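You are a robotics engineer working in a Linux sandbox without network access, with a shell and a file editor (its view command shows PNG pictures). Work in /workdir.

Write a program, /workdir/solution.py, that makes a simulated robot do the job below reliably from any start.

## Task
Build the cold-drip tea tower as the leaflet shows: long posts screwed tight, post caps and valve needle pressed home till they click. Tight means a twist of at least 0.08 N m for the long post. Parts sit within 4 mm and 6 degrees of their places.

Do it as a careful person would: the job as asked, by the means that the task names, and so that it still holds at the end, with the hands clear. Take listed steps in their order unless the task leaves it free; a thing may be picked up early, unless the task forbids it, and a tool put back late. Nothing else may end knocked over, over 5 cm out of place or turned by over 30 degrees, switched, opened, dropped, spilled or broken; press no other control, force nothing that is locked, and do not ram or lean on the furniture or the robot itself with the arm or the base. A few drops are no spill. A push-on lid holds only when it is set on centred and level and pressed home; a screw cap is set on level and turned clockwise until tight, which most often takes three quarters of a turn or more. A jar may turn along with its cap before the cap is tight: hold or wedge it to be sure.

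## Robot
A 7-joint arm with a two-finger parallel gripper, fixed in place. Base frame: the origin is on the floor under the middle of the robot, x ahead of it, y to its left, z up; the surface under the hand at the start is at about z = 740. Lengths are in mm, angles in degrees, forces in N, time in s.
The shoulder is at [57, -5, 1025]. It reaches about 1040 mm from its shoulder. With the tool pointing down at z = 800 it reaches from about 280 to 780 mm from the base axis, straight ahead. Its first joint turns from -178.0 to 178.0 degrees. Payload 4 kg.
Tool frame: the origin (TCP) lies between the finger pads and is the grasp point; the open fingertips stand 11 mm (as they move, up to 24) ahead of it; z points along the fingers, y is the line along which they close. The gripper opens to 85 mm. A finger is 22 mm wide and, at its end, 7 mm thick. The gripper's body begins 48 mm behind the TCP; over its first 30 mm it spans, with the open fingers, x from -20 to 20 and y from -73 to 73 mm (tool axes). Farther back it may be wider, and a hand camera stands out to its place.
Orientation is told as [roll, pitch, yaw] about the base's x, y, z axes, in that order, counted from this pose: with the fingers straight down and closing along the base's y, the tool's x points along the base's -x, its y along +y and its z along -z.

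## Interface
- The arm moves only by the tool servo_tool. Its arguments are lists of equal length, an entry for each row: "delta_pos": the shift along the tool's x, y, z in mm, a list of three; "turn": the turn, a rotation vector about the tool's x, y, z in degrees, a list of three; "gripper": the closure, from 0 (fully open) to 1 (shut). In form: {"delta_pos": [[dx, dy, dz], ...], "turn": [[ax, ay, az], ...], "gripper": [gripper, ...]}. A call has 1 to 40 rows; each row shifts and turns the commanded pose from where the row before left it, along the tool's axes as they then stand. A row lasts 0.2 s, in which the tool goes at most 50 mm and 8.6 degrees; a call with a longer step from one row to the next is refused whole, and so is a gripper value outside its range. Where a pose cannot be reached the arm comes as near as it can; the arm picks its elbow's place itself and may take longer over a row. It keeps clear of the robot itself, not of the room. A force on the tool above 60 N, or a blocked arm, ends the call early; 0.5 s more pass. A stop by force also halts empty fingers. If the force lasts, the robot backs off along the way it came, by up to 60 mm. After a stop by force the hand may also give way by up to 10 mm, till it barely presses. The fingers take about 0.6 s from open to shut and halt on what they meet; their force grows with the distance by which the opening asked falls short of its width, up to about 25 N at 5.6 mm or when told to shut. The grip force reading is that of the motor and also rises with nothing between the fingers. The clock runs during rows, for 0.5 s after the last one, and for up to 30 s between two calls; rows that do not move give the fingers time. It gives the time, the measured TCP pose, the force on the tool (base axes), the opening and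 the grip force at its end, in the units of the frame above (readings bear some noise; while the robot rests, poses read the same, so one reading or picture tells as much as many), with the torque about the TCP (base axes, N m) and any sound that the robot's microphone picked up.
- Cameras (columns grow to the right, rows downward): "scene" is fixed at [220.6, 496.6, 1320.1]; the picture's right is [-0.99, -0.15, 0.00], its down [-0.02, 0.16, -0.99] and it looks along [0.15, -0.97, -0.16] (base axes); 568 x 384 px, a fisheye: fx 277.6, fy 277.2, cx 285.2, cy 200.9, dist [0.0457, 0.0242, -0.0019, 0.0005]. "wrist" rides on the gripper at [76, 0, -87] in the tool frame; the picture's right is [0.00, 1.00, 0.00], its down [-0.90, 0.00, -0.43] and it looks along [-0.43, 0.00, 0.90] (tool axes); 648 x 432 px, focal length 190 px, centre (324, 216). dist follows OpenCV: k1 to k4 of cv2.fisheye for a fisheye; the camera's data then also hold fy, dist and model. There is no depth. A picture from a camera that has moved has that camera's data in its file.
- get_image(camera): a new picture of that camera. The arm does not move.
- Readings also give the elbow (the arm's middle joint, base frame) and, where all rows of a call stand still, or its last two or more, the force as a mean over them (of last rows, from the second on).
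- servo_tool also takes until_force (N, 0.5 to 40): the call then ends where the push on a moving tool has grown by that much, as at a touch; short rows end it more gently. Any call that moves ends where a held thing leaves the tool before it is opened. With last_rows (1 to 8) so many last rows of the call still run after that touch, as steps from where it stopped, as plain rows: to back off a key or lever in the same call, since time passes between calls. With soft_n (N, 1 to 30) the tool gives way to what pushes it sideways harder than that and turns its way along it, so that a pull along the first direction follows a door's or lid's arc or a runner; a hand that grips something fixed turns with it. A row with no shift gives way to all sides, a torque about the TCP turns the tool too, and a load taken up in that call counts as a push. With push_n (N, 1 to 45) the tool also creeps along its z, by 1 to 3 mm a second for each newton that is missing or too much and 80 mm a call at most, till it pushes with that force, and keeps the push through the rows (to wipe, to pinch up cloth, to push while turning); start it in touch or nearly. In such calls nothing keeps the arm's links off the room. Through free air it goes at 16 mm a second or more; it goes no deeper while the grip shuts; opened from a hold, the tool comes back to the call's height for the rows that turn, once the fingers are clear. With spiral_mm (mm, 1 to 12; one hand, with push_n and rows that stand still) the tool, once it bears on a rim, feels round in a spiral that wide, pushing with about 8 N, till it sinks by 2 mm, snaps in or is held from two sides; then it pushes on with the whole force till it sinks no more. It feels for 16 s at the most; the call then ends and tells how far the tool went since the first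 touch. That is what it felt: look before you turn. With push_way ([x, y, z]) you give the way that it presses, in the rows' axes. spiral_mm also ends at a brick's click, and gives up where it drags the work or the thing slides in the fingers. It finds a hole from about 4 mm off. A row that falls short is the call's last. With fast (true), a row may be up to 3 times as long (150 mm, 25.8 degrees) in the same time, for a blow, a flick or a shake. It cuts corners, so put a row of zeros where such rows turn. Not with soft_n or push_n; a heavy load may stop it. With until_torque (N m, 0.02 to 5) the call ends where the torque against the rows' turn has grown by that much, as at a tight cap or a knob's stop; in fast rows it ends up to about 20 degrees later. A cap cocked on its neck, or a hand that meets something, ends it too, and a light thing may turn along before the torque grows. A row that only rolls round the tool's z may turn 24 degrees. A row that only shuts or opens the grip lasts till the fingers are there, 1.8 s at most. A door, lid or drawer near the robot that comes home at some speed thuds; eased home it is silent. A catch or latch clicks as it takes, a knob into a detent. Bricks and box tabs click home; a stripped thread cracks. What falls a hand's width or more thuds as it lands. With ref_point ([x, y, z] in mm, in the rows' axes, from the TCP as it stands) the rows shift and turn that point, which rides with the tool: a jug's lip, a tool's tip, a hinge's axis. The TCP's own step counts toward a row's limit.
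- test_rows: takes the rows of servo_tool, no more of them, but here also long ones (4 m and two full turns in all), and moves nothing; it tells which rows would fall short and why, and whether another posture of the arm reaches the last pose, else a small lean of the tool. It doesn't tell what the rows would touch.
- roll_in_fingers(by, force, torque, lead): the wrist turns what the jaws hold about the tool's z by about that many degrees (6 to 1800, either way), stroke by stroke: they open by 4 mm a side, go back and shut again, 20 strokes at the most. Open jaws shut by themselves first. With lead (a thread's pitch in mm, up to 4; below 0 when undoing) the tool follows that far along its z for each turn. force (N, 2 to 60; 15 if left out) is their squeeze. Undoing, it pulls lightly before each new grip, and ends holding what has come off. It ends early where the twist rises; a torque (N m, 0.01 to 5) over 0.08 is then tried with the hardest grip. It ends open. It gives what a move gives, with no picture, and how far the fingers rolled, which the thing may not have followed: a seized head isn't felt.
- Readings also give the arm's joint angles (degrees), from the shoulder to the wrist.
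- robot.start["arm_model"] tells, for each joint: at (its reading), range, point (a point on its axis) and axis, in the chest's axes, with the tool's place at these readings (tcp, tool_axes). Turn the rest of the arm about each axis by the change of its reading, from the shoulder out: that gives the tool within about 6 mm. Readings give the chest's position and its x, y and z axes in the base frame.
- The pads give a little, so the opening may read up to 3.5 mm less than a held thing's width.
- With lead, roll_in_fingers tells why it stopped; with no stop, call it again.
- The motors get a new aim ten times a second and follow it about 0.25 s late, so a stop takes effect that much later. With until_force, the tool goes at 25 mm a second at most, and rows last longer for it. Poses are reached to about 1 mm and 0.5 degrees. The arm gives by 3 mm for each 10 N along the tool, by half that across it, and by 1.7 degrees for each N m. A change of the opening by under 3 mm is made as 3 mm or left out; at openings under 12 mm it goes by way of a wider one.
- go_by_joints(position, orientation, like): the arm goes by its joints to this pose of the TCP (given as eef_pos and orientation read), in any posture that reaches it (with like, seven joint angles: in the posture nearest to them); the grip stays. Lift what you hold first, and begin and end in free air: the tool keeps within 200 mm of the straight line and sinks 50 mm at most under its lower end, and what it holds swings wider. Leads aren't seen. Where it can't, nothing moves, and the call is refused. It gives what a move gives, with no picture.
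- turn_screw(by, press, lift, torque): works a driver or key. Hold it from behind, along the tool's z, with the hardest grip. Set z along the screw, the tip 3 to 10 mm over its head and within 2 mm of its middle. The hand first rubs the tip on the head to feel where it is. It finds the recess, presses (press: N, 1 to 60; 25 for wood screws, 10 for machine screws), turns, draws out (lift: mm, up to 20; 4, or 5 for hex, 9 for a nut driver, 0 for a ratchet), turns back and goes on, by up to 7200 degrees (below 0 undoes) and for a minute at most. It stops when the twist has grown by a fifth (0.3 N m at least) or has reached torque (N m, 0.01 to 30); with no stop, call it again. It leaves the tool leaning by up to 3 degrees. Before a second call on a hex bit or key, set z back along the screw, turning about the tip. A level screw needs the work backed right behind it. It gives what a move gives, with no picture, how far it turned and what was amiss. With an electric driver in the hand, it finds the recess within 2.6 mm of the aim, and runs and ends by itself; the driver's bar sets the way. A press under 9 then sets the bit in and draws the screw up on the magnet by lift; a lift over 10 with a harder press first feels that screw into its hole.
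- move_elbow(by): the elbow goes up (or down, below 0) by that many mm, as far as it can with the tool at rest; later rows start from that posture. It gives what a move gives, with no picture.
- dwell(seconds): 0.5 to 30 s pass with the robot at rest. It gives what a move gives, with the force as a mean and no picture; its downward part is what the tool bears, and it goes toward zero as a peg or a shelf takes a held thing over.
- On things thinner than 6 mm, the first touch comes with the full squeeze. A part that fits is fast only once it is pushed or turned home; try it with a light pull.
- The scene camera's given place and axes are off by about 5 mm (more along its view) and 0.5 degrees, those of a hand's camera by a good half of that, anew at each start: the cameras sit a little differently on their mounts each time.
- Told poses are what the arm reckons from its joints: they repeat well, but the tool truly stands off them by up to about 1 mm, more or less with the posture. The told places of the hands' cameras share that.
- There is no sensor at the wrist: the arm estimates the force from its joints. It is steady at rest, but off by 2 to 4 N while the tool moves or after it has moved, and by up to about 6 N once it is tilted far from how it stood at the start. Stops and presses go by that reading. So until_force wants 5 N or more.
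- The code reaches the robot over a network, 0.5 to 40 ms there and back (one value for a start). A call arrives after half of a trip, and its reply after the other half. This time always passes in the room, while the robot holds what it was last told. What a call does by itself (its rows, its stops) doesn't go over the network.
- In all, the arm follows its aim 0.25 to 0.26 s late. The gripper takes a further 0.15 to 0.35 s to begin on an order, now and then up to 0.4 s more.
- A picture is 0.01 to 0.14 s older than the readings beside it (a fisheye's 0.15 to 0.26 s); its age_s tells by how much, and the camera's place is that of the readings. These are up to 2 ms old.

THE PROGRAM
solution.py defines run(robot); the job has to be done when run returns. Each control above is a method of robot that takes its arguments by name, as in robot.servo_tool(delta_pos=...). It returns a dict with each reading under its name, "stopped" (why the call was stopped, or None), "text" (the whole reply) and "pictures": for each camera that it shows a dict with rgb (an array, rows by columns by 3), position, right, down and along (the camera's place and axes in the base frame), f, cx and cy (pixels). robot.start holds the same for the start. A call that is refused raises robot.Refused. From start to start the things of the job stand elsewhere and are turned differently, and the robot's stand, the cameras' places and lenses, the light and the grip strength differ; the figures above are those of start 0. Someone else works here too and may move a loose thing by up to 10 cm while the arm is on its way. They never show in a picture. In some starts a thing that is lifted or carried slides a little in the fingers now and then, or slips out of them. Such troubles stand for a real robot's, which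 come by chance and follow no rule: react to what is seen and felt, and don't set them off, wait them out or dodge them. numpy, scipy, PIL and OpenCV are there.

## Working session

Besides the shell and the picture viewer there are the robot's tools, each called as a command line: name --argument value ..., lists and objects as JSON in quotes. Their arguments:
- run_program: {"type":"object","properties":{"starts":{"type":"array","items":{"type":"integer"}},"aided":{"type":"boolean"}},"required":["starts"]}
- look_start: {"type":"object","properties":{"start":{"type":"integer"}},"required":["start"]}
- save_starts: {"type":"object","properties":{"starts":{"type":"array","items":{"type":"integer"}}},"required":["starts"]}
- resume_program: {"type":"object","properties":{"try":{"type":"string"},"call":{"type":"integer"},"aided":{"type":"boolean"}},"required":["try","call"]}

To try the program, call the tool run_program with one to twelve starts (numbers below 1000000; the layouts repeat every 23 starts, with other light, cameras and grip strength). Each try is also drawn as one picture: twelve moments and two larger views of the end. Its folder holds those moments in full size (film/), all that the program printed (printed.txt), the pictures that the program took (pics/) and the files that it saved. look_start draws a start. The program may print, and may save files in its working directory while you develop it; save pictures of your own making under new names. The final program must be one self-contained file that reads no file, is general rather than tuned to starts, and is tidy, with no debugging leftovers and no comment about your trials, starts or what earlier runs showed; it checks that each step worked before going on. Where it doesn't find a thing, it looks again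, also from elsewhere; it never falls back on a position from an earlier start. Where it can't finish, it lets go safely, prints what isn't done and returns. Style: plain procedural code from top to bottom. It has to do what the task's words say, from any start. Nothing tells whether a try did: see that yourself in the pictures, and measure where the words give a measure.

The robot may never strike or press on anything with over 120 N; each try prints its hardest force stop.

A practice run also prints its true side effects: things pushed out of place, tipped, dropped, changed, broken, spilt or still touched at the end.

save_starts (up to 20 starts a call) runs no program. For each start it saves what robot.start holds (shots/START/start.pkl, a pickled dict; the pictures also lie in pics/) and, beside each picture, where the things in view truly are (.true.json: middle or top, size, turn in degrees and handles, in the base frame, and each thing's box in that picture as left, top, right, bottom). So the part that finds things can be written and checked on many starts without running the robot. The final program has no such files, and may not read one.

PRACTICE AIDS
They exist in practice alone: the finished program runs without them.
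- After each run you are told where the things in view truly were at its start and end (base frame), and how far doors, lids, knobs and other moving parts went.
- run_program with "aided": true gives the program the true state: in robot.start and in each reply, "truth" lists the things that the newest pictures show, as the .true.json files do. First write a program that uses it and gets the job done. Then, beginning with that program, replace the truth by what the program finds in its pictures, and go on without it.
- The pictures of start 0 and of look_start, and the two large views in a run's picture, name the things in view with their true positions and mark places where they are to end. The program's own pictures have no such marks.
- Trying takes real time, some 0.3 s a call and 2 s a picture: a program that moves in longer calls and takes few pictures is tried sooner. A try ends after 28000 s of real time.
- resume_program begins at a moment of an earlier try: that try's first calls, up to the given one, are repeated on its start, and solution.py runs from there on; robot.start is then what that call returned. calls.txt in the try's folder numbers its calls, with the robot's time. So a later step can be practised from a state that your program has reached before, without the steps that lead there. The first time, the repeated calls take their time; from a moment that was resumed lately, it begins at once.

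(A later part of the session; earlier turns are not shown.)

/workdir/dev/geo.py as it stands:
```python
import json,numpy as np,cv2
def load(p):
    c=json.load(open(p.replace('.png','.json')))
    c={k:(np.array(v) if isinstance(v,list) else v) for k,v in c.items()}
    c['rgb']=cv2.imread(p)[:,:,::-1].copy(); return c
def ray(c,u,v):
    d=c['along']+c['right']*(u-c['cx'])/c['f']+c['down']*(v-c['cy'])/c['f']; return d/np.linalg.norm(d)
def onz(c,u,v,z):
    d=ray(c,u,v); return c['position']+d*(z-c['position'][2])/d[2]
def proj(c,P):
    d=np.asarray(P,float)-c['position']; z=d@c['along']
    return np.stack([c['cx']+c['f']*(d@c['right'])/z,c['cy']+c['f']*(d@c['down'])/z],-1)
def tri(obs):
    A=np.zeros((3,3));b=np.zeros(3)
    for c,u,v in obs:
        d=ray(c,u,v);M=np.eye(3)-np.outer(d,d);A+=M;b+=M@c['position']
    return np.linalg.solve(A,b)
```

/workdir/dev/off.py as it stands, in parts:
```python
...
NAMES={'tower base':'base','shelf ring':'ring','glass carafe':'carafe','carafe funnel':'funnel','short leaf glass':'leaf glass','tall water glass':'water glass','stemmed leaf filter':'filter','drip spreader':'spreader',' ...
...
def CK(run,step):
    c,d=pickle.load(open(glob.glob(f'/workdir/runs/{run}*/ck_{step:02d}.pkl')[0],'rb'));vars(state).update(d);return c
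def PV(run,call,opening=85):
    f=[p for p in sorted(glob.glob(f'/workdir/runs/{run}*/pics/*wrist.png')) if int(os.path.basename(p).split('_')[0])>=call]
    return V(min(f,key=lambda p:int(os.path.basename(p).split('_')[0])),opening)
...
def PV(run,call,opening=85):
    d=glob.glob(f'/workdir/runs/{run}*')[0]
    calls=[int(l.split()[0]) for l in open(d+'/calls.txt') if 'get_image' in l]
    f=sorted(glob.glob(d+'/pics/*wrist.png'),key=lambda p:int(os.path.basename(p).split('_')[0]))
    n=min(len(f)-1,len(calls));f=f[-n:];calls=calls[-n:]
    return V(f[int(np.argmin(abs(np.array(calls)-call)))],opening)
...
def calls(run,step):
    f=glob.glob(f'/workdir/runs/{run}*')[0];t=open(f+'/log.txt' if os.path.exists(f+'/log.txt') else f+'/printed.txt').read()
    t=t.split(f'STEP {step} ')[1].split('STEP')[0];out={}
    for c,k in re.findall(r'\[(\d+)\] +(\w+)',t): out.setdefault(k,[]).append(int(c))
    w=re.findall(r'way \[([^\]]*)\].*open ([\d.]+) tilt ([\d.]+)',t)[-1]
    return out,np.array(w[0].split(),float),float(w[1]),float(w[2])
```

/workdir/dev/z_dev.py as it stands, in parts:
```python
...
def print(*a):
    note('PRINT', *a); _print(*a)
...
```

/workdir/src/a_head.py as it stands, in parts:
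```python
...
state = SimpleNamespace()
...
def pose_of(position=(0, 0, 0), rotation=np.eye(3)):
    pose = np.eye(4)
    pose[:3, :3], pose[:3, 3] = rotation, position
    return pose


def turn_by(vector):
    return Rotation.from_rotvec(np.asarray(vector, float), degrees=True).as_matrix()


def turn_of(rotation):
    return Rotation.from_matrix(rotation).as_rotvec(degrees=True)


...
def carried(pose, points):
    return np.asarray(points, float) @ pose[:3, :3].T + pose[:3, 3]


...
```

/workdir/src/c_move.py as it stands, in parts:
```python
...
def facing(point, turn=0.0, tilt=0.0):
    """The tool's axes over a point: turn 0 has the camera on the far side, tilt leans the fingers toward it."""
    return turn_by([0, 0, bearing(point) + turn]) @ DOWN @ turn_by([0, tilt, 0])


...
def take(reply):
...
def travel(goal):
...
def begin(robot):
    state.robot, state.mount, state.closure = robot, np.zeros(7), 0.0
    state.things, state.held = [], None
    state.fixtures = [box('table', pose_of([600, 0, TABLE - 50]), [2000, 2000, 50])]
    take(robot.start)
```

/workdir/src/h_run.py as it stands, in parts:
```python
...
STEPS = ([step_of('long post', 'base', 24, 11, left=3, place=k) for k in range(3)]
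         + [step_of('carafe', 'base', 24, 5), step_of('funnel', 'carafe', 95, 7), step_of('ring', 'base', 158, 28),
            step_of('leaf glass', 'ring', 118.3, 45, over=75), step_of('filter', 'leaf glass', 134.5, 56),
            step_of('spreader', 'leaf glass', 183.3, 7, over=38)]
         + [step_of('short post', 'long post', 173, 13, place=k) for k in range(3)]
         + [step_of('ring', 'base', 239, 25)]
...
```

```bash
cd /workdir && tail -40 runs/016_start23/solution.py; cut -c1-200 runs/016_start23/printed.txt | head -70
```

```text
    state.closure = float(np.clip(1 - opening / 85, 0, 1))
    follow([state.tool])


def look():
    """A picture from the wrist; the camera's place also tells the tool's more finely than the readings do."""
    view = view_of(state.robot.get_image(camera='wrist')['pictures']['wrist'], None, state.opening)
    view.tool = state.tool = view.told @ np.linalg.inv(MOUNT)
    return view


def box(name, pose, half_size):
    return SimpleNamespace(name=name, pose=pose, half_size=np.array(half_size, float))


def begin(robot):
    state.robot, state.mount, state.closure = robot, np.zeros(7), 0.0
    state.things, state.held = [], None
    state.fixtures = [box('table', pose_of([600, 0, TABLE - 50]), [2000, 2000, 50])]
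    take(robot.start)
heard=lambda r:0

def run(robot):
    begin(robot)
    p=np.array([450,100,900.]);travel(pose_of(p,facing(p,20,0)))
    def seq(name,d,t,n):
        T0=state.tool.copy();out=[]
        for k in range(n):
            take(robot.servo_tool(delta_pos=[d],turn=[t],gripper=[0]))
            out.append(step_between(T0,state.tool,T0))
        out=np.array(out);print(name)
        for j in range(6): print('  ','xyzabc'[j],' '.join('%5.1f'%v for v in out[:,j]))
    seq('x .2',[.2,0,0],[0,0,0],14)
    seq('x -.2',[-.2,0,0],[0,0,0],14)
    seq('y .3',[0,.3,0],[0,0,0],14)
    seq('z .3',[0,0,.3],[0,0,0],12)
    seq('a .1',[0,0,0],[.1,0,0],14)
    seq('a -.1',[0,0,0],[-.1,0,0],14)
    seq('mix',[.13,.27,3.3],[0,.07,0],14)
    print(state.reply['text'])
x .2
   x   0.1   0.1   0.1   0.4   0.5   0.5   1.3   1.2   1.8   1.7   1.7   1.8   1.8   2.4
   y   0.2   0.2   0.2   0.3   0.2   0.2   1.0   1.1   0.0   0.1   0.1   0.0   0.0   1.1
   z  -0.3  -0.3  -0.2  -0.4  -0.7  -0.6  -0.6  -0.4  -0.6  -0.4  -0.5  -0.5  -0.5  -0.5
   a   0.0   0.0   0.0   0.0   0.0   0.0  -0.0   0.0   0.0   0.0   0.0   0.0   0.0   0.0
   b   0.0   0.0   0.0   0.0   0.0   0.0   0.1   0.0   0.0   0.0   0.0   0.0   0.0   0.0
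   c   0.1   0.1   0.1   0.1   0.1   0.1   0.1   0.1   0.1   0.1   0.1   0.1   0.1   0.1
x -.2
   x  -0.0   0.1  -0.7  -0.7  -0.7  -0.7  -0.7  -1.3  -2.0  -1.9  -1.9  -1.9  -1.9  -1.9
   y   0.0  -0.1  -0.6  -0.6  -0.6  -0.6  -0.6  -0.0  -0.6  -0.6  -0.6  -0.6  -0.6  -0.6
   z   0.0   0.0   0.0   0.0   0.0   0.0   0.0   0.4   0.3   0.2   0.3   0.3   0.2   0.2
   a   0.0   0.0   0.0   0.0   0.0   0.0   0.0   0.0   0.0   0.0   0.0   0.0   0.0   0.0
   b   0.0   0.0   0.0   0.0   0.0   0.0   0.0   0.0   0.0   0.0   0.0   0.0   0.0   0.0
   c  -0.0  -0.0  -0.0  -0.0  -0.0  -0.0  -0.0  -0.0  -0.0  -0.0  -0.0  -0.0  -0.0  -0.0
y .3
   x  -0.7  -0.7  -0.7  -0.7  -0.7  -0.5  -0.6  -0.6  -0.6  -1.3  -0.5  -0.6  -0.5  -0.5
   y   0.7   0.7   0.7   0.7   0.7   2.2   2.0   2.0   2.0   2.8   3.7   3.5   3.5   3.5
   z   0.1  -0.1  -0.1   0.0   0.0  -0.4  -0.3  -0.4  -0.4   0.0  -0.1   0.0   0.0  -0.1
   a   0.0   0.0   0.0   0.0   0.0   0.0   0.0   0.0   0.0   0.0   0.0   0.0   0.0   0.0
   b   0.0   0.0   0.0   0.0   0.0   0.0   0.0   0.0   0.0   0.0   0.0   0.0   0.0   0.0
   c  -0.0  -0.0  -0.0  -0.0  -0.0  -0.0  -0.0  -0.0  -0.0  -0.0  -0.0  -0.0  -0.0  -0.0
z .3
   x   0.0   0.0  -0.8  -0.8  -0.8  -0.8  -0.8  -0.8  -0.8  -0.8  -0.8  -0.8
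   y   0.0   0.0   0.9   0.8   0.8   0.8   0.8   0.8   0.6   0.6   0.6   0.6
   z   0.1   0.1   0.9   0.9   0.8   2.0   1.9   1.9   3.0   2.9   2.9   2.9
   a   0.0   0.0   0.0   0.0   0.0   0.0   0.0   0.0   0.0   0.0   0.0   0.0
   b   0.0   0.0   0.0   0.0   0.0   0.0   0.0   0.0   0.0   0.0   0.0   0.0
   c  -0.0  -0.0  -0.0  -0.0  -0.0  -0.0  -0.0  -0.0  -0.0  -0.0  -0.0  -0.0
a .1
   x   0.0   0.0   0.0   0.0   0.2   0.5   0.4   0.4   0.4   0.4   0.4   0.4   0.6   0.5
   y  -0.0  -0.0  -0.0  -0.0   0.1   0.2   0.1   0.1   0.1   0.1   0.1   0.1  -0.1  -0.2
   z   0.0   0.0   0.0   0.0   0.6   0.2   0.5   0.5   0.4   0.4   0.4   0.4   0.4   0.5
   a   0.0   0.0   0.0   0.0   0.4   0.7   0.7   0.7   0.7   0.7   0.7   1.1   1.1   1.4
   b   0.0   0.0   0.0   0.0   0.4   0.0   0.0   0.0   0.0   0.0   0.0   0.3   0.3  -0.1
   c  -0.0  -0.0  -0.0  -0.0  -0.0  -0.0  -0.0  -0.0  -0.0  -0.0  -0.0  -0.0  -0.0   0.0
a -.1
   x   0.2   0.2   0.2   0.1   0.2   0.1   0.1   0.1   0.1   0.1   0.3   0.2   0.2   0.2
   y   0.1   0.1   0.1   0.1   0.1  -0.0  -0.0  -0.0  -0.0  -0.0   0.3   0.2   0.2   0.2
   z  -0.0  -0.1  -0.1  -0.1  -0.2  -0.1  -0.1  -0.1  -0.1  -0.1  -0.1  -0.0  -0.0  -0.0
   a  -0.0  -0.0  -0.3  -0.3  -0.7  -0.7  -0.7  -0.7  -0.7  -0.7  -1.2  -1.1  -1.1  -1.1
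   b  -0.0  -0.0   0.4   0.4   0.1   0.1   0.1   0.1   0.1   0.1   0.1   0.1   0.1   0.1
   c  -0.0  -0.0  -0.0  -0.0  -0.0  -0.0  -0.0  -0.0  -0.0  -0.0  -0.0  -0.0  -0.0  -0.0
mix
   x   0.0  -0.2   0.8   0.1  -0.1   0.4   0.6   0.4   0.8   1.3   1.0   1.6   1.6   1.4
   y   0.2   0.4   0.8   1.5   2.0   2.1   2.0   2.4   2.3   3.1   3.0   3.7   3.9   3.6
   z   3.3   6.6   9.8  12.9  16.6  19.9  23.3  26.4  29.6  32.8  36.6  39.8  43.2  46.6
   a  -0.0  -0.3  -0.3  -0.3  -0.3  -0.3  -0.3  -0.3  -0.3  -0.3  -0.2  -0.2  -0.2  -0.2
   b   0.0   0.4   0.4   0.4   0.4   0.4   0.4   0.3   0.4   0.4   0.8   0.8   0.7   0.7
   c   0.0  -0.0  -0.0  -0.0  -0.0  -0.0  -0.0  -0.0  -0.0  -0.0  -0.0  -0.0  -0.0  -0.0
time_s: 74.9
eef_pos: [456.1, 94.3, 849.9]
orientation: [-0.1, 0.7, -145.6]
wrist_force: [0.9, -2.0, -1.2]
torque: [0.32, 0.15, 0.07]
gripper_width: 85.1
grip_force: 0.0
joint angles: [-3.6, 30.3, -23.2, 110.3, 16.9, 42.0, 5.2]
elbow: [269.2, -18.9, 1389.0]
joints allow a turn about the tool's z of: [260.0, -220.0]
chest position: [0.2, -0.1, 1024.7]
chest axes: [[1.0, 0.0, 0.0], [0.0, 1.0, 0.0], [0.0, 0.0, 1.0]]
```

```bash
cd /workdir && grep -E "STEP|  at |short|pressed|SOUND|STOP" runs/017_start27/printed.txt | head -110 | cut -c1-150
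```

```text
[38] STEP 0 long post
[51]     at 17 [-0.62  0.56 -0.94 -0.17 -0.53 -0.1 ]
[52]     at 13 [ 0.46 -0.13  0.37 -0.17 -0.53 -0.1 ]
[55]     short 2.36 [ 0.34 -0.12] [-0.5, 0.3, 2.1] [0.2, -0.07, 0.04]
[57]     STOP the twist at the wrist rose to the torque asked for
[60] STEP 1 long post
[72]     at 17 [ 0.02 -0.55  0.19 -0.13  0.06  0.12]
[73]     at 13 [ 0.24  1.36  0.19 -0.04 -0.04  0.14]
[76]     short 2.78 [-1.3   0.76] [-2.1, 0.6, 1.3] [-0.02, 0.08, 0.18]
[89]     STOP the twist at the wrist rose to the torque asked for
[92] STEP 2 long post
[105]     at 17 [-0.48  0.5   0.65  0.38 -0.14 -0.33]
[106]     at 13 [-1.17  0.91 -0.94  0.38 -0.14 -0.33]
[109]     short 2.35 [-1.48  0.38] [-1.7, 1.1, 2.3] [-0.01, 0.0, 0.27]
[111]     STOP the twist at the wrist rose to the torque asked for
[114] STEP 3 carafe
[126]     at 11 [-0.8  -0.38  0.11 -0.27 -0.09 -0.29]
[127]     at 7 [ 0.16 -0.55  0.01 -0.18 -0.07 -0.29]
[129]     short -0.09 [ 0.77 -0.45] [-0.6, -0.7, 1.9] [0.22, 0.06, 0.01]
[133] STEP 4 funnel
[148]     at 13 [-0.41  0.11  0.05 -0.12 -0.3   0.03]
[149]     at 9 [-0.21  0.31 -0.45 -0.12 -0.3   0.03]
[151]     short 1.16 [0.65 0.12] [-0.3, -0.3, 2.5] [0.4, 0.28, 0.16]
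[155] STEP 5 ring
[168]     at 34 [ 0.5  -0.09 -0.42 -0.44  0.29 -0.01]
[169]     at 30 [ 0.19  0.1  -0.82 -0.44  0.29 -0.01]
[172]     short 0.53 [0.51 0.61] [-0.8, 0.4, 0.7] [-0.03, -0.15, -0.04]
[176] STEP 6 leaf glass
[189]     at 51 [-0.03  0.89 -0.2  -0.06  0.06 -0.07]
[190]     at 47 [-0.43 -0.21 -0.2  -0.06  0.06 -0.07]
[193]     short 0.31 [-0.46 -0.65] [-2.2, 0.7, 2.4] [-0.06, -0.26, 0.01]
[197] STEP 7 filter
[210]     at 62 [-0.42  1.04  0.32 -0.48  0.42  0.01]
[211]     at 58 [-0.68  0.04  0.03 -0.47  0.32  0.01]
[214]     short -1.58 [ 0.01 -0.21] [-2.4, -0.9, 4.8] [0.39, -0.14, 0.14]
[218] STEP 8 spreader
[231]     at 13 [-0.33  0.01 -0.05  0.29  0.19 -0.26]
[232]     at 9 [-0.13  0.01 -0.15  0.29  0.19 -0.26]
[234]     short -0.75 [-0.33  0.11] [-1.0, -0.1, 0.9] [0.17, -0.03, 0.09]
[238] STEP 9 short post
[250]     at 19 [ 0.22  0.58  0.29  0.13 -0.15 -0.05]
[251]     at 15 [-0.08 -0.02 -0.11  0.13 -0.15 -0.05]
[254]     short -0.61 [0.12 0.08] [-2.1, -0.6, 5.5] [0.16, -0.09, 0.06]
[258] STEP 10 short post
[270]     at 19 [-0.92  0.09 -0.01 -0.02 -0.09 -0.17]
[271]     at 15 [ 0.07 -0.31  0.29 -0.02  0.01 -0.17]
[274]     short -0.31 [-0.13  0.19] [-0.7, 0.0, 1.1] [0.06, 0.05, 0.05]
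[278] STEP 11 short post
[291]     at 19 [-0.59 -0.3   0.35 -0.29 -0.47  0.42]
[292]     at 15 [ 0.21 -0.58 -0.04 -0.28 -0.37  0.42]
[295]     short -0.34 [0.24 0.54] [-2.4, 1.0, 0.8] [0.07, -0.12, 0.06]
[299] STEP 12 ring
[312]     at 31 [-0.42 -0.26  0.68 -0.04  0.32 -0.29]
[313]     at 27 [-0.53 -0.56 -0.62 -0.04  0.32 -0.29]
[316]     short 0.25 [-0.04 -0.04] [0.6, 0.1, 0.6] [0.09, -0.09, 0.03]
[320] STEP 13 cap
[332]     at 16 [-0.86  0.42  0.09 -0.01  0.12  0.25]
[333]     at 12 [ 0.29  0.12 -0.22 -0.03  0.22  0.25]
[335]     short 0.18 [1.09 0.51] [-2.7, -1.0, 0.4] [0.14, -0.27, 0.07]
[336]     SOUND heard: snap
[336]   pressed [509.1, 74.4, 1021.1] [-5.5, -2.6, 24.2] False
[340] STEP 14 cap
[353]     at 16 [-0.19  0.29 -0.38  0.21  0.09 -0.2 ]
[354]     at 12 [-0.09  0.19  0.12  0.21  0.09 -0.2 ]
[356]     short 1.12 [0.6  0.14] [-1.3, -0.6, 2.2] [0.17, 0.06, 0.04]
[357]     SOUND heard: snap
[357]   pressed [424.1, -4.1, 1020.9] [-4.2, -0.8, 26.8] False
[361] STEP 15 cap
[374]     at 16 [-0.3   0.44 -0.74  0.01  0.12 -0.08]
[375]     at 12 [-0.4   0.14  0.36  0.01  0.12 -0.08]
[378]     short 0.26 [-0.2   0.44] [-1.1, -2.0, 2.0] [0.5, 0.11, 0.06]
[379]     SOUND heard: snap
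[379]   pressed [534.1, -37.7, 1021.3] [-3.1, -1.9, 24.5] False
[383] STEP 16 water glass
[395]     at 36.5 [-0.66  0.76 -0.33  0.2   0.14  0.24]
[396]     at 32.5 [ 0.74 -0.44 -0.14  0.2   0.14  0.24]
[399]     short 1.56 [ 0.54 -0.34] [-1.5, 0.7, 1.0] [0.14, 0.09, 0.07]
[403] STEP 17 needle
[418]     at 17 [-0.72  0.35 -0.01  0.07 -0.07 -0.24]
[419]     at 13 [ 0.38  0.34  0.29  0.07 -0.07 -0.24]
[422]     short -4.81 [1.08 0.65] [-0.6, -0.2, 1.3] [0.08, -0.11, 0.11]
[423]   pressed [478.6, 9.0, 1089.5] [-4.0, -0.4, 15.2] False
[427] STEP 18 ice grid
[440]     at 83 [-0.69  0.56 -1.18 -0.22  0.48 -0.41]
[441]     at 79 [-0.23 -0.85  0.02 -0.22  0.58 -0.41]
[443]     short 52.03 [ 2.14 -0.3 ] [-0.3, -2.3, 2.3] [0.46, -0.22, 0.06]
[448]     at 83 [ 0.01 -0.17  0.72 -0.2   0.09 -0.02]
[449]     at 79 [-0.59 -0.18 -0.98 -0.2   0.09 -0.02]
[451]     short 51.52 [1.37 0.34] [0.2, 0.0, 3.4] [0.05, -0.05, -0.01]
[455]     at 83 [-0.32  0.37  0.26 -0.2   0.19  0.01]
[456]     at 79 [-0.02  0.17  0.66 -0.2   0.19  0.01]
[458]     short 51.67 [ 1.81 -0.1 ] [-0.8, -0.6, 1.4] [0.15, 0.04, -0.14]
[462]     at 83 [ 0.02 -0.41  0.24 -0.03  0.27  0.1 ]
[463]     at 79 [ 0.08 -0.21 -1.16 -0.03  0.37  0.1 ]
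[465]     short 52.06 [1.82 0.21] [-1.0, -1.2, 0.7] [0.38, -0.29, 0.07]
[469]     at 83 [-0.15  0.11  0.6  -0.03  0.2   0.08]
[470]     at 79 [-0.25  0.11  0.1  -0.03  0.2   0.08]
[472]     short 51.92 [1.44 0.46] [1.9, -0.2, 1.9] [0.17, 0.08, 0.16]
[476]     at 83 [-0.58  0.35 -0.5  -0.35  0.18  0.08]
[477]     at 79 [ 0.92  0.65 -0.3  -0.35  0.18  0.08]
[479]     short 52.11 [2.35 0.66] [0.0, 0.1, 1.9] [0.23, -0.21, -0.07]
[483]     at 83 [-1.1   0.93  0.64 -0.39  0.19  0.11]
[484]     at 79 [ 0.7  -0.58 -0.36 -0.39  0.2   0.01]
[486]     short 51.95 [1.38 0.61] [-0.7, 0.1, 1.1] [0.0, 0.01, 0.01]
[490]     at 83 [-0.16  0.19 -0.66 -0.1   0.29  0.1 ]
[491]     at 79 [-0.05  0.09  0.74 -0.1   0.29  0.1 ]
[493]     short 52.27 [2.6  0.82] [-0.1, -1.0, 3.2] [0.16, -0.37, -0.04]
[498]     at 83 [-1.12  0.44 -0.4  -0.06  0.04  0.47]
[499]     at 79 [ 0.49 -0.04 -0.61 -0.06  0.04  0.47]
[501]     short 52.02 [2.29 0.26] [0.2, 0.0, 3.2] [0.17, -0.03, 0.03]
```

```bash
cd /workdir && cat src/a_head.py src/b_fit.py src/c_move.py > solution.py && cat >> solution.py <<'E'
heard=lambda r:0
import pickle
def run(robot):
    begin(robot)
    rng=np.random.default_rng(0)
    C=[state.tool.copy()];log=[]
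    real=robot.servo_tool
    class R:
        def servo_tool(s,**k):
            for d,t in zip(k['delta_pos'],k['turn']): C[0]=C[0]@pose_of(d,turn_by(t))
            return real(**k)
        def get_image(s,**k): return robot.get_image(**k)
    state.robot=R()
    p=np.array([450,100,900.]);travel(pose_of(p,facing(p,20,0)))
    def do(tag,shift,n=1,settle=0,**g):
        d=(state.tool[:3,:3].T@shift/n).tolist()
        r=take(state.robot.servo_tool(delta_pos=[d]*n+[[0,0,0]]*settle,turn=[[0,0,0]]*(n+settle),gripper=[0]*(n+settle),**g))
        log.append((tag,shift,C[0].copy(),state.tool.copy(),r['stopped'],r['wrist_force'],r['time_s']))
    for k in range(30): do('small',rng.uniform(-1,1,3))
    for k in range(30): do('mid',rng.uniform(-4,4,3))
    for k in range(30):
        do('down',rng.uniform(-1,1,3)+[0,0,4*(-1)**k],1,1)
    for k in range(15):
        do('big',rng.uniform(-1,1,3)+[0,0,24],2,1);do('rest',np.zeros(3),3)
        do('feel',rng.uniform(-1,1,3)+[0,0,-12],6,0,until_force=6);do('feel2',np.array([0,0,-12.]),6,0,until_force=6)
    pickle.dump(log,open('log.pkl','wb'))
E
```

```text
(no output)
```

run_program --starts '[23]' --aided true

```text
start 23: the program ran to its end; ended at 161 s after 151 calls; force stops 0; side effects: none; picture: runs/018_start23/film.png
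truly, at the start (base frame, mm): tower base middle [523.0, -44.0, 757.0], turned -90.0 degrees; short post middle [465.0, 362.0, 791.0], turned 74.0 degrees; short post middle [513.0, 348.0, 791.0], turned 74.0 degrees; short post middle [561.0, 334.0, 791.0], turned 74.0 degrees; shelf ring middle [401.0, 168.0, 747.0], turned 111.0 degrees; shelf ring middle [627.0, 207.0, 747.0], turned 174.0 degrees; glass carafe middle [765.0, -150.0, 779.0], turned -96.0 degrees; carafe funnel middle [670.0, 52.0, 748.0], turned 20.0 degrees; short leaf glass middle [588.0, -519.0, 776.0], turned -136.0 degrees; tall water glass middle [801.0, -289.0, 787.0], turned 45.0 degrees; stemmed leaf filter middle [442.0, -524.0, 777.0], turned 58.0 degrees; drip spreader middle [464.0, -360.0, 748.0], turned 108.0 degrees; ice grid middle [532.0, -191.0, 773.0], turned 80.0 degrees; wooden lid middle [430.0, -258.0, 748.0], turned -175.0 degrees; long post middle [478.0, 408.0, 827.0], turned 74.0 degrees; post cap middle [672.0, -132.0, 750.0], turned 172.0 degrees
truly, at the end (base frame, mm): tower base middle [523.0, -44.0, 757.0], turned -90.0 degrees; short post middle [465.0, 362.0, 791.0], turned 74.0 degrees; short post middle [513.0, 348.0, 791.0], turned 74.0 degrees; short post middle [561.0, 334.0, 791.0], turned 74.0 degrees; shelf ring middle [401.0, 168.0, 747.0], turned 111.0 degrees; shelf ring middle [627.0, 207.0, 747.0], turned 174.0 degrees; glass carafe middle [765.0, -150.0, 779.0], turned -96.0 degrees; carafe funnel middle [670.0, 52.0, 748.0], turned 20.0 degrees; short leaf glass middle [588.0, -519.0, 776.0], turned -136.0 degrees; tall water glass middle [801.0, -289.0, 787.0], turned 45.0 degrees; stemmed leaf filter middle [442.0, -524.0, 777.0],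 turned 58.0 degrees; drip spreader middle [464.0, -360.0, 748.0], turned 108.0 degrees; ice grid middle [532.0, -191.0, 773.0], turned 80.0 degrees; wooden lid middle [430.0, -258.0, 748.0], turned -175.0 degrees; long post middle [478.0, 408.0, 827.0], turned 74.0 degrees; post cap middle [672.0, -132.0, 750.0], turned 172.0 degrees
```

```bash
cd /workdir && cat > dev/q.py <<'E'
exec(open('/workdir/dev/off.py').read())
L=pickle.load(open('runs/018_start23/log.pkl','rb'))
for tag in ('small','mid','down','big','rest','feel','feel2'):
    e=np.array([(l[3]-l[2])[:3,3] for l in L if l[0]==tag]);m=np.array([l[3][:3,3] for l in L if l[0]==tag])
    print(tag,'mean',e.mean(0),'sd',e.std(0),'lattice',abs(np.exp(2j*np.pi*m).mean(0)),np.angle(np.exp(2j*np.pi*m).mean(0))/2/np.pi)
for l in L[:12]+L[30:42]+L[60:70]+L[90:110]: print(l[0],l[1],l[2][:3,3],l[3][:3,3],(l[3]-l[2])[:3,3],turn_of(l[3][:3,:3]@l[2][:3,:3].T))
E
python dev/q.py
```

```text
small mean [ 0.49 -0.11  0.1 ] sd [0.38 0.32 0.32] lattice [0.56 0.7  0.66] [ 0.13 -0.07 -0.24]
mid mean [ 0.49 -0.28 -0.05] sd [0.3  0.31 0.31] lattice [0.15 0.23 0.24] [-0.36 -0.46  0.49]
down mean [ 0.6  -0.44 -0.33] sd [0.32 0.29 0.29] lattice [0.31 0.51 0.31] [ 0.27  0.43 -0.5 ]
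big mean [ 0.53 -1.05  0.4 ] sd [0.24 0.44 0.27] lattice [0.19 0.16 0.3 ] [0.25 0.35 0.39]
rest mean [ 0.49 -1.03  0.14] sd [0.24 0.4  0.28] lattice [0.35 0.11 0.48] [0.2  0.42 0.07]
feel mean [ 0.56 -1.03  0.1 ] sd [0.34 0.24 0.28] lattice [0.07 0.17 0.21] [-0.4  -0.24 -0.23]
feel2 mean [ 0.61 -0.97  0.08] sd [0.21 0.4  0.37] lattice [0.31 0.22 0.13] [-0.33 -0.16  0.25]
small [ 0.27 -0.46 -0.92] [450.27  99.54 899.08] [450.2  99.1 899.4] [-0.07 -0.44  0.32] [-0.   -0.    0.02]
small [-0.97  0.63  0.83] [449.31 100.17 899.91] [450.1  99.9 899.8] [ 0.79 -0.27 -0.11] [ 0.06 -0.08  0.02]
small [0.21 0.46 0.09] [449.52 100.62 899.99] [450.   99.9 899.6] [ 0.48 -0.72 -0.39] [-0.   -0.    0.02]
small [ 0.87  0.63 -0.99] [450.39 101.26 899.  ] [450.4 101.2 899.7] [ 0.01 -0.06  0.7 ] [-0.   -0.    0.02]
small [ 0.71 -0.93  0.46] [451.1  100.32 899.46] [452.  100.1 899.8] [ 0.9  -0.22  0.34] [-0.   -0.    0.02]
small [-0.65  0.73  0.08] [450.46 101.05 899.54] [450.8 101.1 899.5] [ 0.34  0.05 -0.04] [-0.   -0.    0.02]
small [-0.4  -0.15 -0.94] [450.06 100.9  898.6 ] [451.1 101.  898.6] [1.04 0.1  0.  ] [-0.   -0.    0.02]
small [-0.75  0.34  0.29] [449.3  101.24 898.89] [449.7 100.8 898.6] [ 0.4  -0.44 -0.29] [-0.   -0.    0.02]
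small [ 0.23 -0.23  0.99] [449.53 101.   899.89] [449.8 101.  899.7] [ 0.27 -0.   -0.19] [-0.   -0.    0.02]
small [0.96 0.37 0.3 ] [450.5  101.37 900.19] [450.9 100.9 899.9] [ 0.4  -0.47 -0.29] [-0.   -0.    0.02]
small [ 0.38 -0.22 -0.73] [450.87 101.15 899.46] [451.  100.9 899.9] [ 0.13 -0.25  0.44] [-0.   -0.    0.02]
small [ 0.44  0.05 -0.38] [451.32 101.2  899.08] [452.1 101.  899. ] [ 0.78 -0.2  -0.08] [-0.   -0.    0.02]
mid [ 3.42  3.74 -3.88] [454.2  106.14 897.49] [454.4 105.7 897.8] [ 0.2  -0.44  0.31] [-0.   -0.    0.02]
mid [2.91 3.85 3.66] [457.11 109.99 901.15] [457.6 109.9 901.5] [ 0.49 -0.09  0.35] [ 0.06 -0.08  0.02]
mid [-2.81  3.78  3.12] [454.3  113.77 904.27] [455.1 113.4 904.6] [ 0.8  -0.37  0.33] [ 0.06 -0.08  0.02]
mid [ 2.58 -0.16 -2.14] [456.88 113.61 902.13] [457.4 113.3 902.4] [ 0.52 -0.31  0.27] [-0.   -0.    0.02]
mid [ 2.42  3.39 -1.87] [459.3  117.   900.26] [459.7 116.5 900.1] [ 0.4  -0.5  -0.16] [-0.   -0.    0.02]
mid [ 0.31 -0.46  3.45] [459.61 116.54 903.7 ] [459.6 116.2 903.5] [-0.01 -0.34 -0.2 ] [ 0.06 -0.08  0.02]
mid [-3.68  1.86  0.91] [455.93 118.4  904.62] [456.2 117.8 904.6] [ 0.27 -0.6  -0.02] [ 0.06 -0.08  0.02]
mid [-3.77  1.75 -3.87] [452.15 120.15 900.75] [452.  119.6 900.5] [-0.15 -0.55 -0.25] [-0.   -0.    0.02]
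mid [2.06 0.1  3.43] [454.22 120.25 904.19] [454.8 120.4 904.8] [0.58 0.15 0.61] [ 0.06 -0.08  0.02]
mid [-3.47  2.73 -3.47] [450.74 122.98 900.72] [451.3 122.7 900.4] [ 0.56 -0.28 -0.32] [-0.   -0.    0.02]
mid [-1.25 -0.56  3.73] [449.5  122.42 904.45] [449.8 121.8 904.2] [ 0.3  -0.62 -0.25] [ 0.06 -0.08  0.02]
mid [ 0.5  -1.93 -2.07] [449.99 120.49 902.39] [451.1 120.6 902.1] [ 1.11  0.11 -0.29] [-0.   -0.    0.02]
down [ 0.72 -0.51  3.28] [469.59 125.5  904.26] [470.1 125.5 903.7] [ 0.51 -0.   -0.56] [ 0.06 -0.08  0.02]
down [ 0.34  0.43 -4.67] [469.93 125.93 899.59] [470.1 125.3 899.3] [ 0.17 -0.63 -0.29] [-0.   -0.    0.02]
down [-0.21  0.82  4.12] [469.72 126.75 903.71] [470.5 126.2 902.9] [ 0.78 -0.55 -0.81] [ 0.06 -0.08  0.02]
down [ 0.16 -0.61 -3.95] [469.87 126.13 899.77] [470.2 125.3 899.8] [ 0.33 -0.83  0.03] [-0.   -0.    0.02]
down [ 0.05 -0.82  4.96] [469.91 125.31 904.73] [470.5 125.3 904.7] [ 0.59 -0.01 -0.03] [ 0.06 -0.08  0.02]
down [ 0.14 -0.99 -3.45] [470.05 124.32 901.28] [470.1 124.1 900.4] [ 0.05 -0.22 -0.88] [-0.   -0.    0.02]
down [0.96 0.18 3.64] [471.01 124.5  904.92] [471.9 124.  904.8] [ 0.89 -0.5  -0.12] [ 0.06 -0.08  0.02]
down [-0.62  0.35 -4.61] [470.38 124.84 900.31] [471.  124.3 899.5] [ 0.62 -0.54 -0.81] [-0.   -0.    0.02]
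down [0.16 0.2  4.92] [470.53 125.04 905.23] [471.3 124.5 905.3] [ 0.77 -0.54  0.07] [ 0.06 -0.08  0.02]
down [-0.86 -0.   -3.51] [469.67 125.04 901.72] [470.  124.6 900.8] [ 0.33 -0.44 -0.92] [-0.   -0.    0.02]
big [ 0.49  0.7  23.28] [470.82 128.63 923.3 ] [471.3 128.2 923.4] [ 0.48 -0.43  0.1 ] [ 0.06 -0.08  0.02]
rest [0. 0. 0.] [470.82 128.63 923.3 ] [471.1 128.1 922.9] [ 0.28 -0.53 -0.4 ] [-0.   -0.    0.02]
feel [  0.41   0.64 -11.04] [471.23 129.27 912.26] [471.7 128.6 912.1] [ 0.47 -0.67 -0.16] [-0.   -0.    0.02]
feel2 [  0.   0. -12.] [471.23 129.27 900.26] [471.7 128.4 900. ] [ 0.47 -0.87 -0.26] [-0.   -0.    0.02]
big [ 0.69 -0.15 24.96] [471.92 129.12 925.22] [472.6 128.5 925.5] [ 0.68 -0.62  0.28] [ 0.06 -0.08  0.02]
rest [0. 0. 0.] [471.92 129.12 925.22] [472.4 128.4 925.1] [ 0.48 -0.72 -0.12] [-0.   -0.    0.02]
feel [  0.95   0.01 -11.49] [472.87 129.13 913.73] [473.3 128.1 913.6] [ 0.43 -1.03 -0.13] [-0.   -0.    0.02]
feel2 [  0.   0. -12.] [472.87 129.13 901.73] [473.8 127.7 901.6] [ 0.93 -1.43 -0.13] [-0.   -0.    0.02]
big [ 0.83 -0.05 24.73] [473.69 129.08 926.45] [474.4 127.8 926.4] [ 0.71 -1.28 -0.05] [ 0.06 -0.08  0.02]
rest [0. 0. 0.] [473.69 129.08 926.45] [474.3 127.8 926.2] [ 0.61 -1.28 -0.25] [-0.   -0.    0.02]
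feel [  0.4   -0.41 -11.46] [474.1  128.67 914.99] [474.2 127.7 915.2] [ 0.1  -0.97  0.21] [-0.   -0.    0.02]
feel2 [  0.   0. -12.] [474.1  128.67 902.99] [474.5 127.  903. ] [ 0.4  -1.67  0.01] [-0.   -0.    0.02]
big [ 0.14 -0.81 23.78] [474.24 127.85 926.77] [474.2 126.7 927.1] [-0.04 -1.15  0.33] [ 0.06 -0.08  0.02]
rest [0. 0. 0.] [474.24 127.85 926.77] [474.1 126.7 926.9] [-0.14 -1.15  0.13] [-0.   -0.    0.02]
feel [ -0.85  -0.05 -12.14] [473.39 127.81 914.63] [473.8 126.4 914.3] [ 0.41 -1.41 -0.33] [-0.   -0.    0.02]
feel2 [  0.   0. -12.] [473.39 127.81 902.63] [474.1 126.9 902.2] [ 0.71 -0.91 -0.43] [0.08 0.06 0.02]
big [-0.15  0.17 23.25] [473.21 128.01 925.87] [473.7 126.5 926.5] [ 0.49 -1.51  0.63] [ 0.06 -0.08  0.02]
rest [0. 0. 0.] [473.21 128.01 925.87] [473.6 126.5 926.1] [ 0.39 -1.51  0.23] [-0.   -0.    0.02]
feel [  0.87   0.37 -11.35] [474.08 128.38 914.52] [474.4 126.9 914.9] [ 0.32 -1.48  0.38] [-0.   -0.    0.02]
feel2 [  0.   0. -12.] [474.08 128.38 902.52] [474.6 127.8 902.8] [ 0.52 -0.58  0.28] [0.08 0.06 0.02]
```

```bash
cd /workdir && cat > dev/q.py <<'E'
exec(open('/workdir/dev/off.py').read())
INV={v:k for k,v in NAMES.items()};INV['needle']='valve needle'
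for run,steps in (('017_start27',range(19)),('017_start23',range(4)),('015',range(13))):
  T=pickle.load(open(glob.glob(f'/workdir/runs/{run}*/truth.pkl')[0],'rb'))
  f=glob.glob(f'/workdir/runs/{run}*')[0];txt=open(f+'/printed.txt').read()
  for st in steps:
    name=STEPS[st].name;c,p,op,tilt=calls(run,st);CK(run,st)
    out=[]
    for call in [c['close'][-1]]+c.get('held',[])[:3]:
        v=PV(run,call);t=[x for x in min(T,key=lambda a:abs(a[0]-call))[1] if x['name']==INV[name]]
        if not t: out.append(None);continue
        x=min(t,key=lambda x:np.linalg.norm(x['centre']-v.tool[:3,3]))
        out.append((np.round(carried(np.linalg.inv(v.tool),x['centre']),1).tolist(),x['tilt']))
    print(run,st,name,tilt,out)
    for l in txt.split('\n'):
        if l.startswith('[%d]   held'%c.get('held',[0])[0]): print('      ',l)
E
python dev/q.py
```

```text
017_start27 0 long post 0.0 [([0.2, -0.7, 41.7], 0), ([0.5, -0.6, 43.1], 0)]
       [50]   held [ 0.02 -0.05 -0.12 -0.14  0.1   0.  ] 0.64 free [ 2.04  0.06 14.29 -0.18 -3.52 -0.  ] 0.53
017_start27 1 long post 10.0 [([80.1, -80.9, 46.6], 0), ([69.1, -81.5, 83.9], 0)]
       [71]   held [-0.04 -0.07  0.1  -0.23  0.05 -0.  ] 0.65 free [-3.64 -0.12  5.15 -0.39  1.07 -0.  ] 0.69
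017_start27 2 long post 0.0 [([0.5, -2.7, 43.3], 0), ([-31.2, -111.0, 69.4], 0)]
       [104]   held [ 0.12  0.03  0.01  0.18  0.03 -0.  ] 0.65 free [-1.09 -0.15 19.02  0.19 -2.6   0.  ] 0.55
017_start27 3 carafe 0.0 [([0.5, -1.1, 42.2], 0), ([0.4, -1.0, 42.2], 0)]
       [125]   held [ 0.26 -0.03 -0.48  0.01 -0.07  0.  ] 0.5 free [ 0.41 -0.05 -0.64  0.03 -0.02 -0.  ] 0.51
017_start27 4 funnel 20.0 [([-2.9, -1.4, 17.0], 0), ([-5.4, -1.1, 18.9], 3), ([-5.5, -1.4, 18.7], 7)]
       [145]   held [-1.63 -0.03  0.85  0.01  0.44  0.  ] 0.49 free [-4.43 -0.05  4.27 -0.02 -3.66 -0.  ] 0.76
017_start27 5 ring 0.0 [([0.2, -51.7, 15.6], 0), ([-0.0, -51.1, 18.8], 1)]
       [167]   held [0.19 0.9  0.78 0.42 0.34 0.5 ] 0.41 free [ 0.08  1.31  2.08 -0.4  -0.05  0.16] 0.94
017_start27 6 leaf glass 20.0 [([13.4, -1.9, 41.3], 84), ([11.5, -1.5, 42.2], 1)]
       [188]   held [-0.97  0.06  1.33  0.14 -0.26 -0.  ] 0.55 free [-1.54  0.08  2.24  0.12 -0.39 -0.  ] 0.56
017_start27 7 filter 0.0 [([-1.5, 0.2, 46.9], 0), ([1.4, -1.1, 46.0], 0)]
       [209]   held [-0.03 -0.01 -0.33 -0.05 -0.15  0.  ] 0.67 free [ 11.84   0.18   1.3    0.24 -10.9    0.  ] 0.66
017_start27 8 spreader 0.0 [([-0.4, 0.3, 21.2], 0), ([0.3, -0.5, 19.9], 0)]
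       [230]   held [-0.41 -0.04 -0.   -0.   -0.17 -0.  ] 0.79 free [-0.63 -0.02  0.32  0.   -0.62 -0.  ] 0.77
017_start27 9 short post 0.0 [([-0.4, -1.2, 15.6], 0), ([-0.0, -1.2, 15.7], 0)]
       [249]   held [-0.04 -0.05 -0.42  0.    0.17 -0.  ] 0.82 free [ 0.3  -0.07 -0.82  0.01  0.01 -0.  ] 0.81
017_start27 10 short post 0.0 [([-0.2, -1.9, 15.2], 0), ([0.5, -0.8, 14.8], 0)]
       [269]   held [ 0.14 -0.01 -0.12 -0.02 -0.01  0.  ] 0.76 free [ 0.62 -0.03 -0.72 -0.05 -0.34 -0.  ] 0.75
017_start27 11 short post 0.0 [([-0.1, -1.9, 15.2], 0), ([-0.8, -0.3, 15.2], 0)]
       [290]   held [ 0.1  -0.03 -0.3  -0.03  0.2   0.  ] 0.72 free [-0.04 -0.02  1.65 -0.03 -0.72 -0.  ] 0.61
017_start27 12 ring 0.0 [([1.1, -52.5, 14.5], 0), ([-1.3, -51.8, 16.2], 0)]
       [311]   held [-0.04  1.24 -0.83 -0.13 -0.19 -0.01] 0.93 free [-0.06  1.27 -0.92 -0.17 -0.18  0.01] 0.93
017_start27 13 cap 0.0 [([0.7, -0.5, 17.0], 0), ([-0.1, -1.2, 16.5], 0)]
       [331]   held [-0.2   0.05 -0.05  0.   -0.02  0.  ] 0.7 free [-0.11  0.1  -0.29  0.   -1.65  0.  ] 0.71
017_start27 14 cap 0.0 [([-360.2, -385.3, -237.1], 0), ([83.1, -82.0, 44.4], 0)]
       [352]   held [-0.22  0.11 -0.13  0.   -0.    0.  ] 0.5 free [11.36  0.63 -8.48  0.02 -2.07  0.  ] 0.38
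017_start27 15 cap 0.0 [([140.3, 126.7, -238.5], 0), ([-29.6, -113.1, 42.3], 0)]
       [372]   held [ 0.1   0.06  0.16  0.01 -0.02 -0.  ] 0.72 free [3.23 0.1  1.56 0.   1.57 0.  ] 0.3
017_start27 16 water glass 0.0 [([0.4, -0.4, 34.2], 0), ([1.4, -0.5, 34.1], 0)]
       [394]   held [ 0.03 -0.1  -0.38  0.   -0.03 -0.  ] 0.48 free [ 0.11 -0.11 -0.46  0.01  0.01 -0.  ] 0.49
017_start27 17 needle 0.0 [None, None, None]
       [415]   held [ 0.13 -0.1   0.16 -0.02  0.03 -0.  ] 0.63 free [ 2.8  -0.13 23.96 -0.4  -8.05 -0.  ] 0.86
017_start27 18 ice grid 0.0 [([-1.1, -1.3, 44.3], 0), ([1.5, -0.3, 42.8], 0), ([1.5, -0.6, 42.5], 0), ([1.6, -0.8, 42.6], 1)]
       [439]   held [ 0.12 -0.09 -0.15  0.01 -0.29 -0.  ] 0.83 free [ 0.94 -0.15 -0.92 -0.04 -0.96 -0.  ] 0.83
017_start23 0 long post 0.0 [([-0.4, -0.6, 42.9], 0), ([-0.6, -0.5, 43.3], 0)]
       [49]   held [-0.07 -0.09 -0.02  0.22  0.06 -0.  ] 0.7 free [ 1.27 -0.17 19.82 -0.24 -7.37 -0.  ] 0.6
017_start23 1 long post 0.0 [([-113.0, 359.3, 25.0], 0), ([-31.2, -110.0, 69.5], 0)]
       [80]   held [-0.3  -0.04 -0.05  0.13  0.   -0.  ] 0.67 free [-0.34 -0.18 14.67  0.14 -2.4   0.  ] 0.61
017_start23 2 long post 0.0 [([-270.7, 268.1, 25.8], 0), ([-104.6, -49.4, 71.0], 0)]
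       [102]   held [ 0.2   0.04  0.02 -0.12  0.07  0.  ] 0.78 free [ 1.61  0.07 13.81 -0.11 -2.89 -0.  ] 0.69
017_start23 3 carafe 10.0 [([-6.4, -0.6, 43.0], 0), ([-6.6, -0.9, 43.4], 0), ([-6.0, -0.6, 43.5], 0), ([-6.1, -0.4, 42.6], 0)]
       [122]   held [ 0.36  0.02 -0.31  0.21  0.27  0.  ] 0.58 free [ 1.77  0.13 -1.62  0.02  2.1   0.  ] 0.51
015 0 long post 0.0 [([-0.2, 0.3, 41.9], 0), ([-0.4, 0.5, 43.4], 0)]
       [50]   held [-0.09  0.04  0.09 -0.07 -0.02 -0.  ] 0.72 free [-0.52  0.19 22.23 -0.08 -3.53 -0.  ] 0.61
015 1 long post 0.0 [([-68.6, 376.5, 24.8], 0), ([-29.7, -111.2, 72.5], 0)]
       [72]   held [ 0.01  0.01  0.1   0.06  0.04 -0.  ] 0.66 free [-0.05 -0.05 16.82  0.27 -3.14  0.  ] 0.54
015 2 long post 0.0 [([-281.4, 251.5, 23.9], 0), ([-107.1, -48.7, 69.7], 0)]
       [95]   held [-0.09  0.08 -0.09  0.25  0.1  -0.  ] 0.82 free [ 1.71 -0.03 11.68  0.21 -2.92  0.  ] 0.64
015 3 carafe 10.0 [([7.1, -0.2, 42.6], 0), ([5.1, -0.3, 42.5], 0)]
       [117]   held [-0.05  0.24 -0.13  0.01 -0.35  0.  ] 0.4 free [-0.12  0.26 -0.07  0.01 -0.44  0.  ] 0.4
015 4 funnel 0.0 [([-0.2, 0.5, 16.6], 0), ([-1.1, 0.1, 14.8], 1)]
       [138]   held [-0.5   0.11  0.01 -0.07 -0.24 -0.  ] 0.89 free [-0.95  0.11  0.53 -0.09 -0.89 -0.  ] 0.9
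015 5 ring 0.0 [([-0.6, -51.1, 17.2], 0), ([-0.6, -51.3, 15.4], 0)]
       [159]   held [ 0.35  1.37  0.11  0.08 -0.31 -0.28] 0.92 free [ 0.41  1.38  0.12  0.09 -0.33 -0.34] 0.92
015 6 leaf glass 10.0 [([-6.4, 0.2, 39.4], 0), ([-7.1, -0.4, 40.8], 1), ([-7.1, -0.6, 41.2], 1)]
       [181]   held [-0.45  0.15 -0.37  0.16 -0.16  0.  ] 0.58 free [-0.47  0.15 -0.36  0.24 -0.23  0.  ] 0.59
015 7 filter 0.0 [([-1.9, -0.8, 46.4], 0), ([0.7, -0.3, 46.5], 1)]
       [205]   held [-0.06  0.09 -0.39  0.04 -0.14  0.  ] 0.79 free [ 6.37  0.03  0.83  0.02 -6.3   0.  ] 0.85
015 8 spreader 0.0 [([-0.4, 0.8, 19.3], 0), ([-1.3, 0.0, 20.0], 0)]
       [246]   held [-0.88  0.08 -0.08 -0.02  0.11  0.  ] 0.75 free [-1.19  0.13  0.36 -0.05 -0.24 -0.  ] 0.75
015 9 short post 0.0 [([7.1, -0.4, 15.0], 0), ([3.7, 0.5, 15.9], 0), ([4.1, -0.4, 15.7], 1), ([3.7, 0.4, 15.7], 2)]
       [267]   held [ 0.44  0.19 -0.01 -0.03  0.1  -0.  ] 0.48 free [-0.76  0.37  8.68  0.16  3.17 -0.  ] 0.5
015 10 short post 0.0 [([7.2, -0.1, 15.6], 0), ([4.4, 0.3, 14.9], 0), ([3.6, 0.3, 14.8], 4), ([3.7, -0.2, 15.8], 4)]
       [311]   held [ 0.16  0.19 -0.11 -0.01  0.07  0.  ] 0.42 free [-2.31  0.47 10.19  0.24  3.62 -0.  ] 0.56
015 11 short post 0.0 [([-0.6, -0.7, 16.2], 0), ([0.5, 0.3, 14.6], 0)]
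       [398]   held [0.34 0.21 0.32 0.08 0.02 0.  ] 0.63 free [-0.12  0.22  2.41  0.05 -0.56 -0.  ] 0.47
015 12 ring 0.0 [([-1.0, -52.2, 15.7], 0), ([-0.4, -51.8, 15.1], 0), ([-0.4, -52.4, 14.7], 0), ([-0.1, -51.9, 15.4], 0)]
       [419]   held [ 0.19  0.29 -0.2   0.02 -0.23  0.46] 0.76 free [ 0.53  0.28 -0.19  0.02 -0.28  0.1 ] 0.77
```

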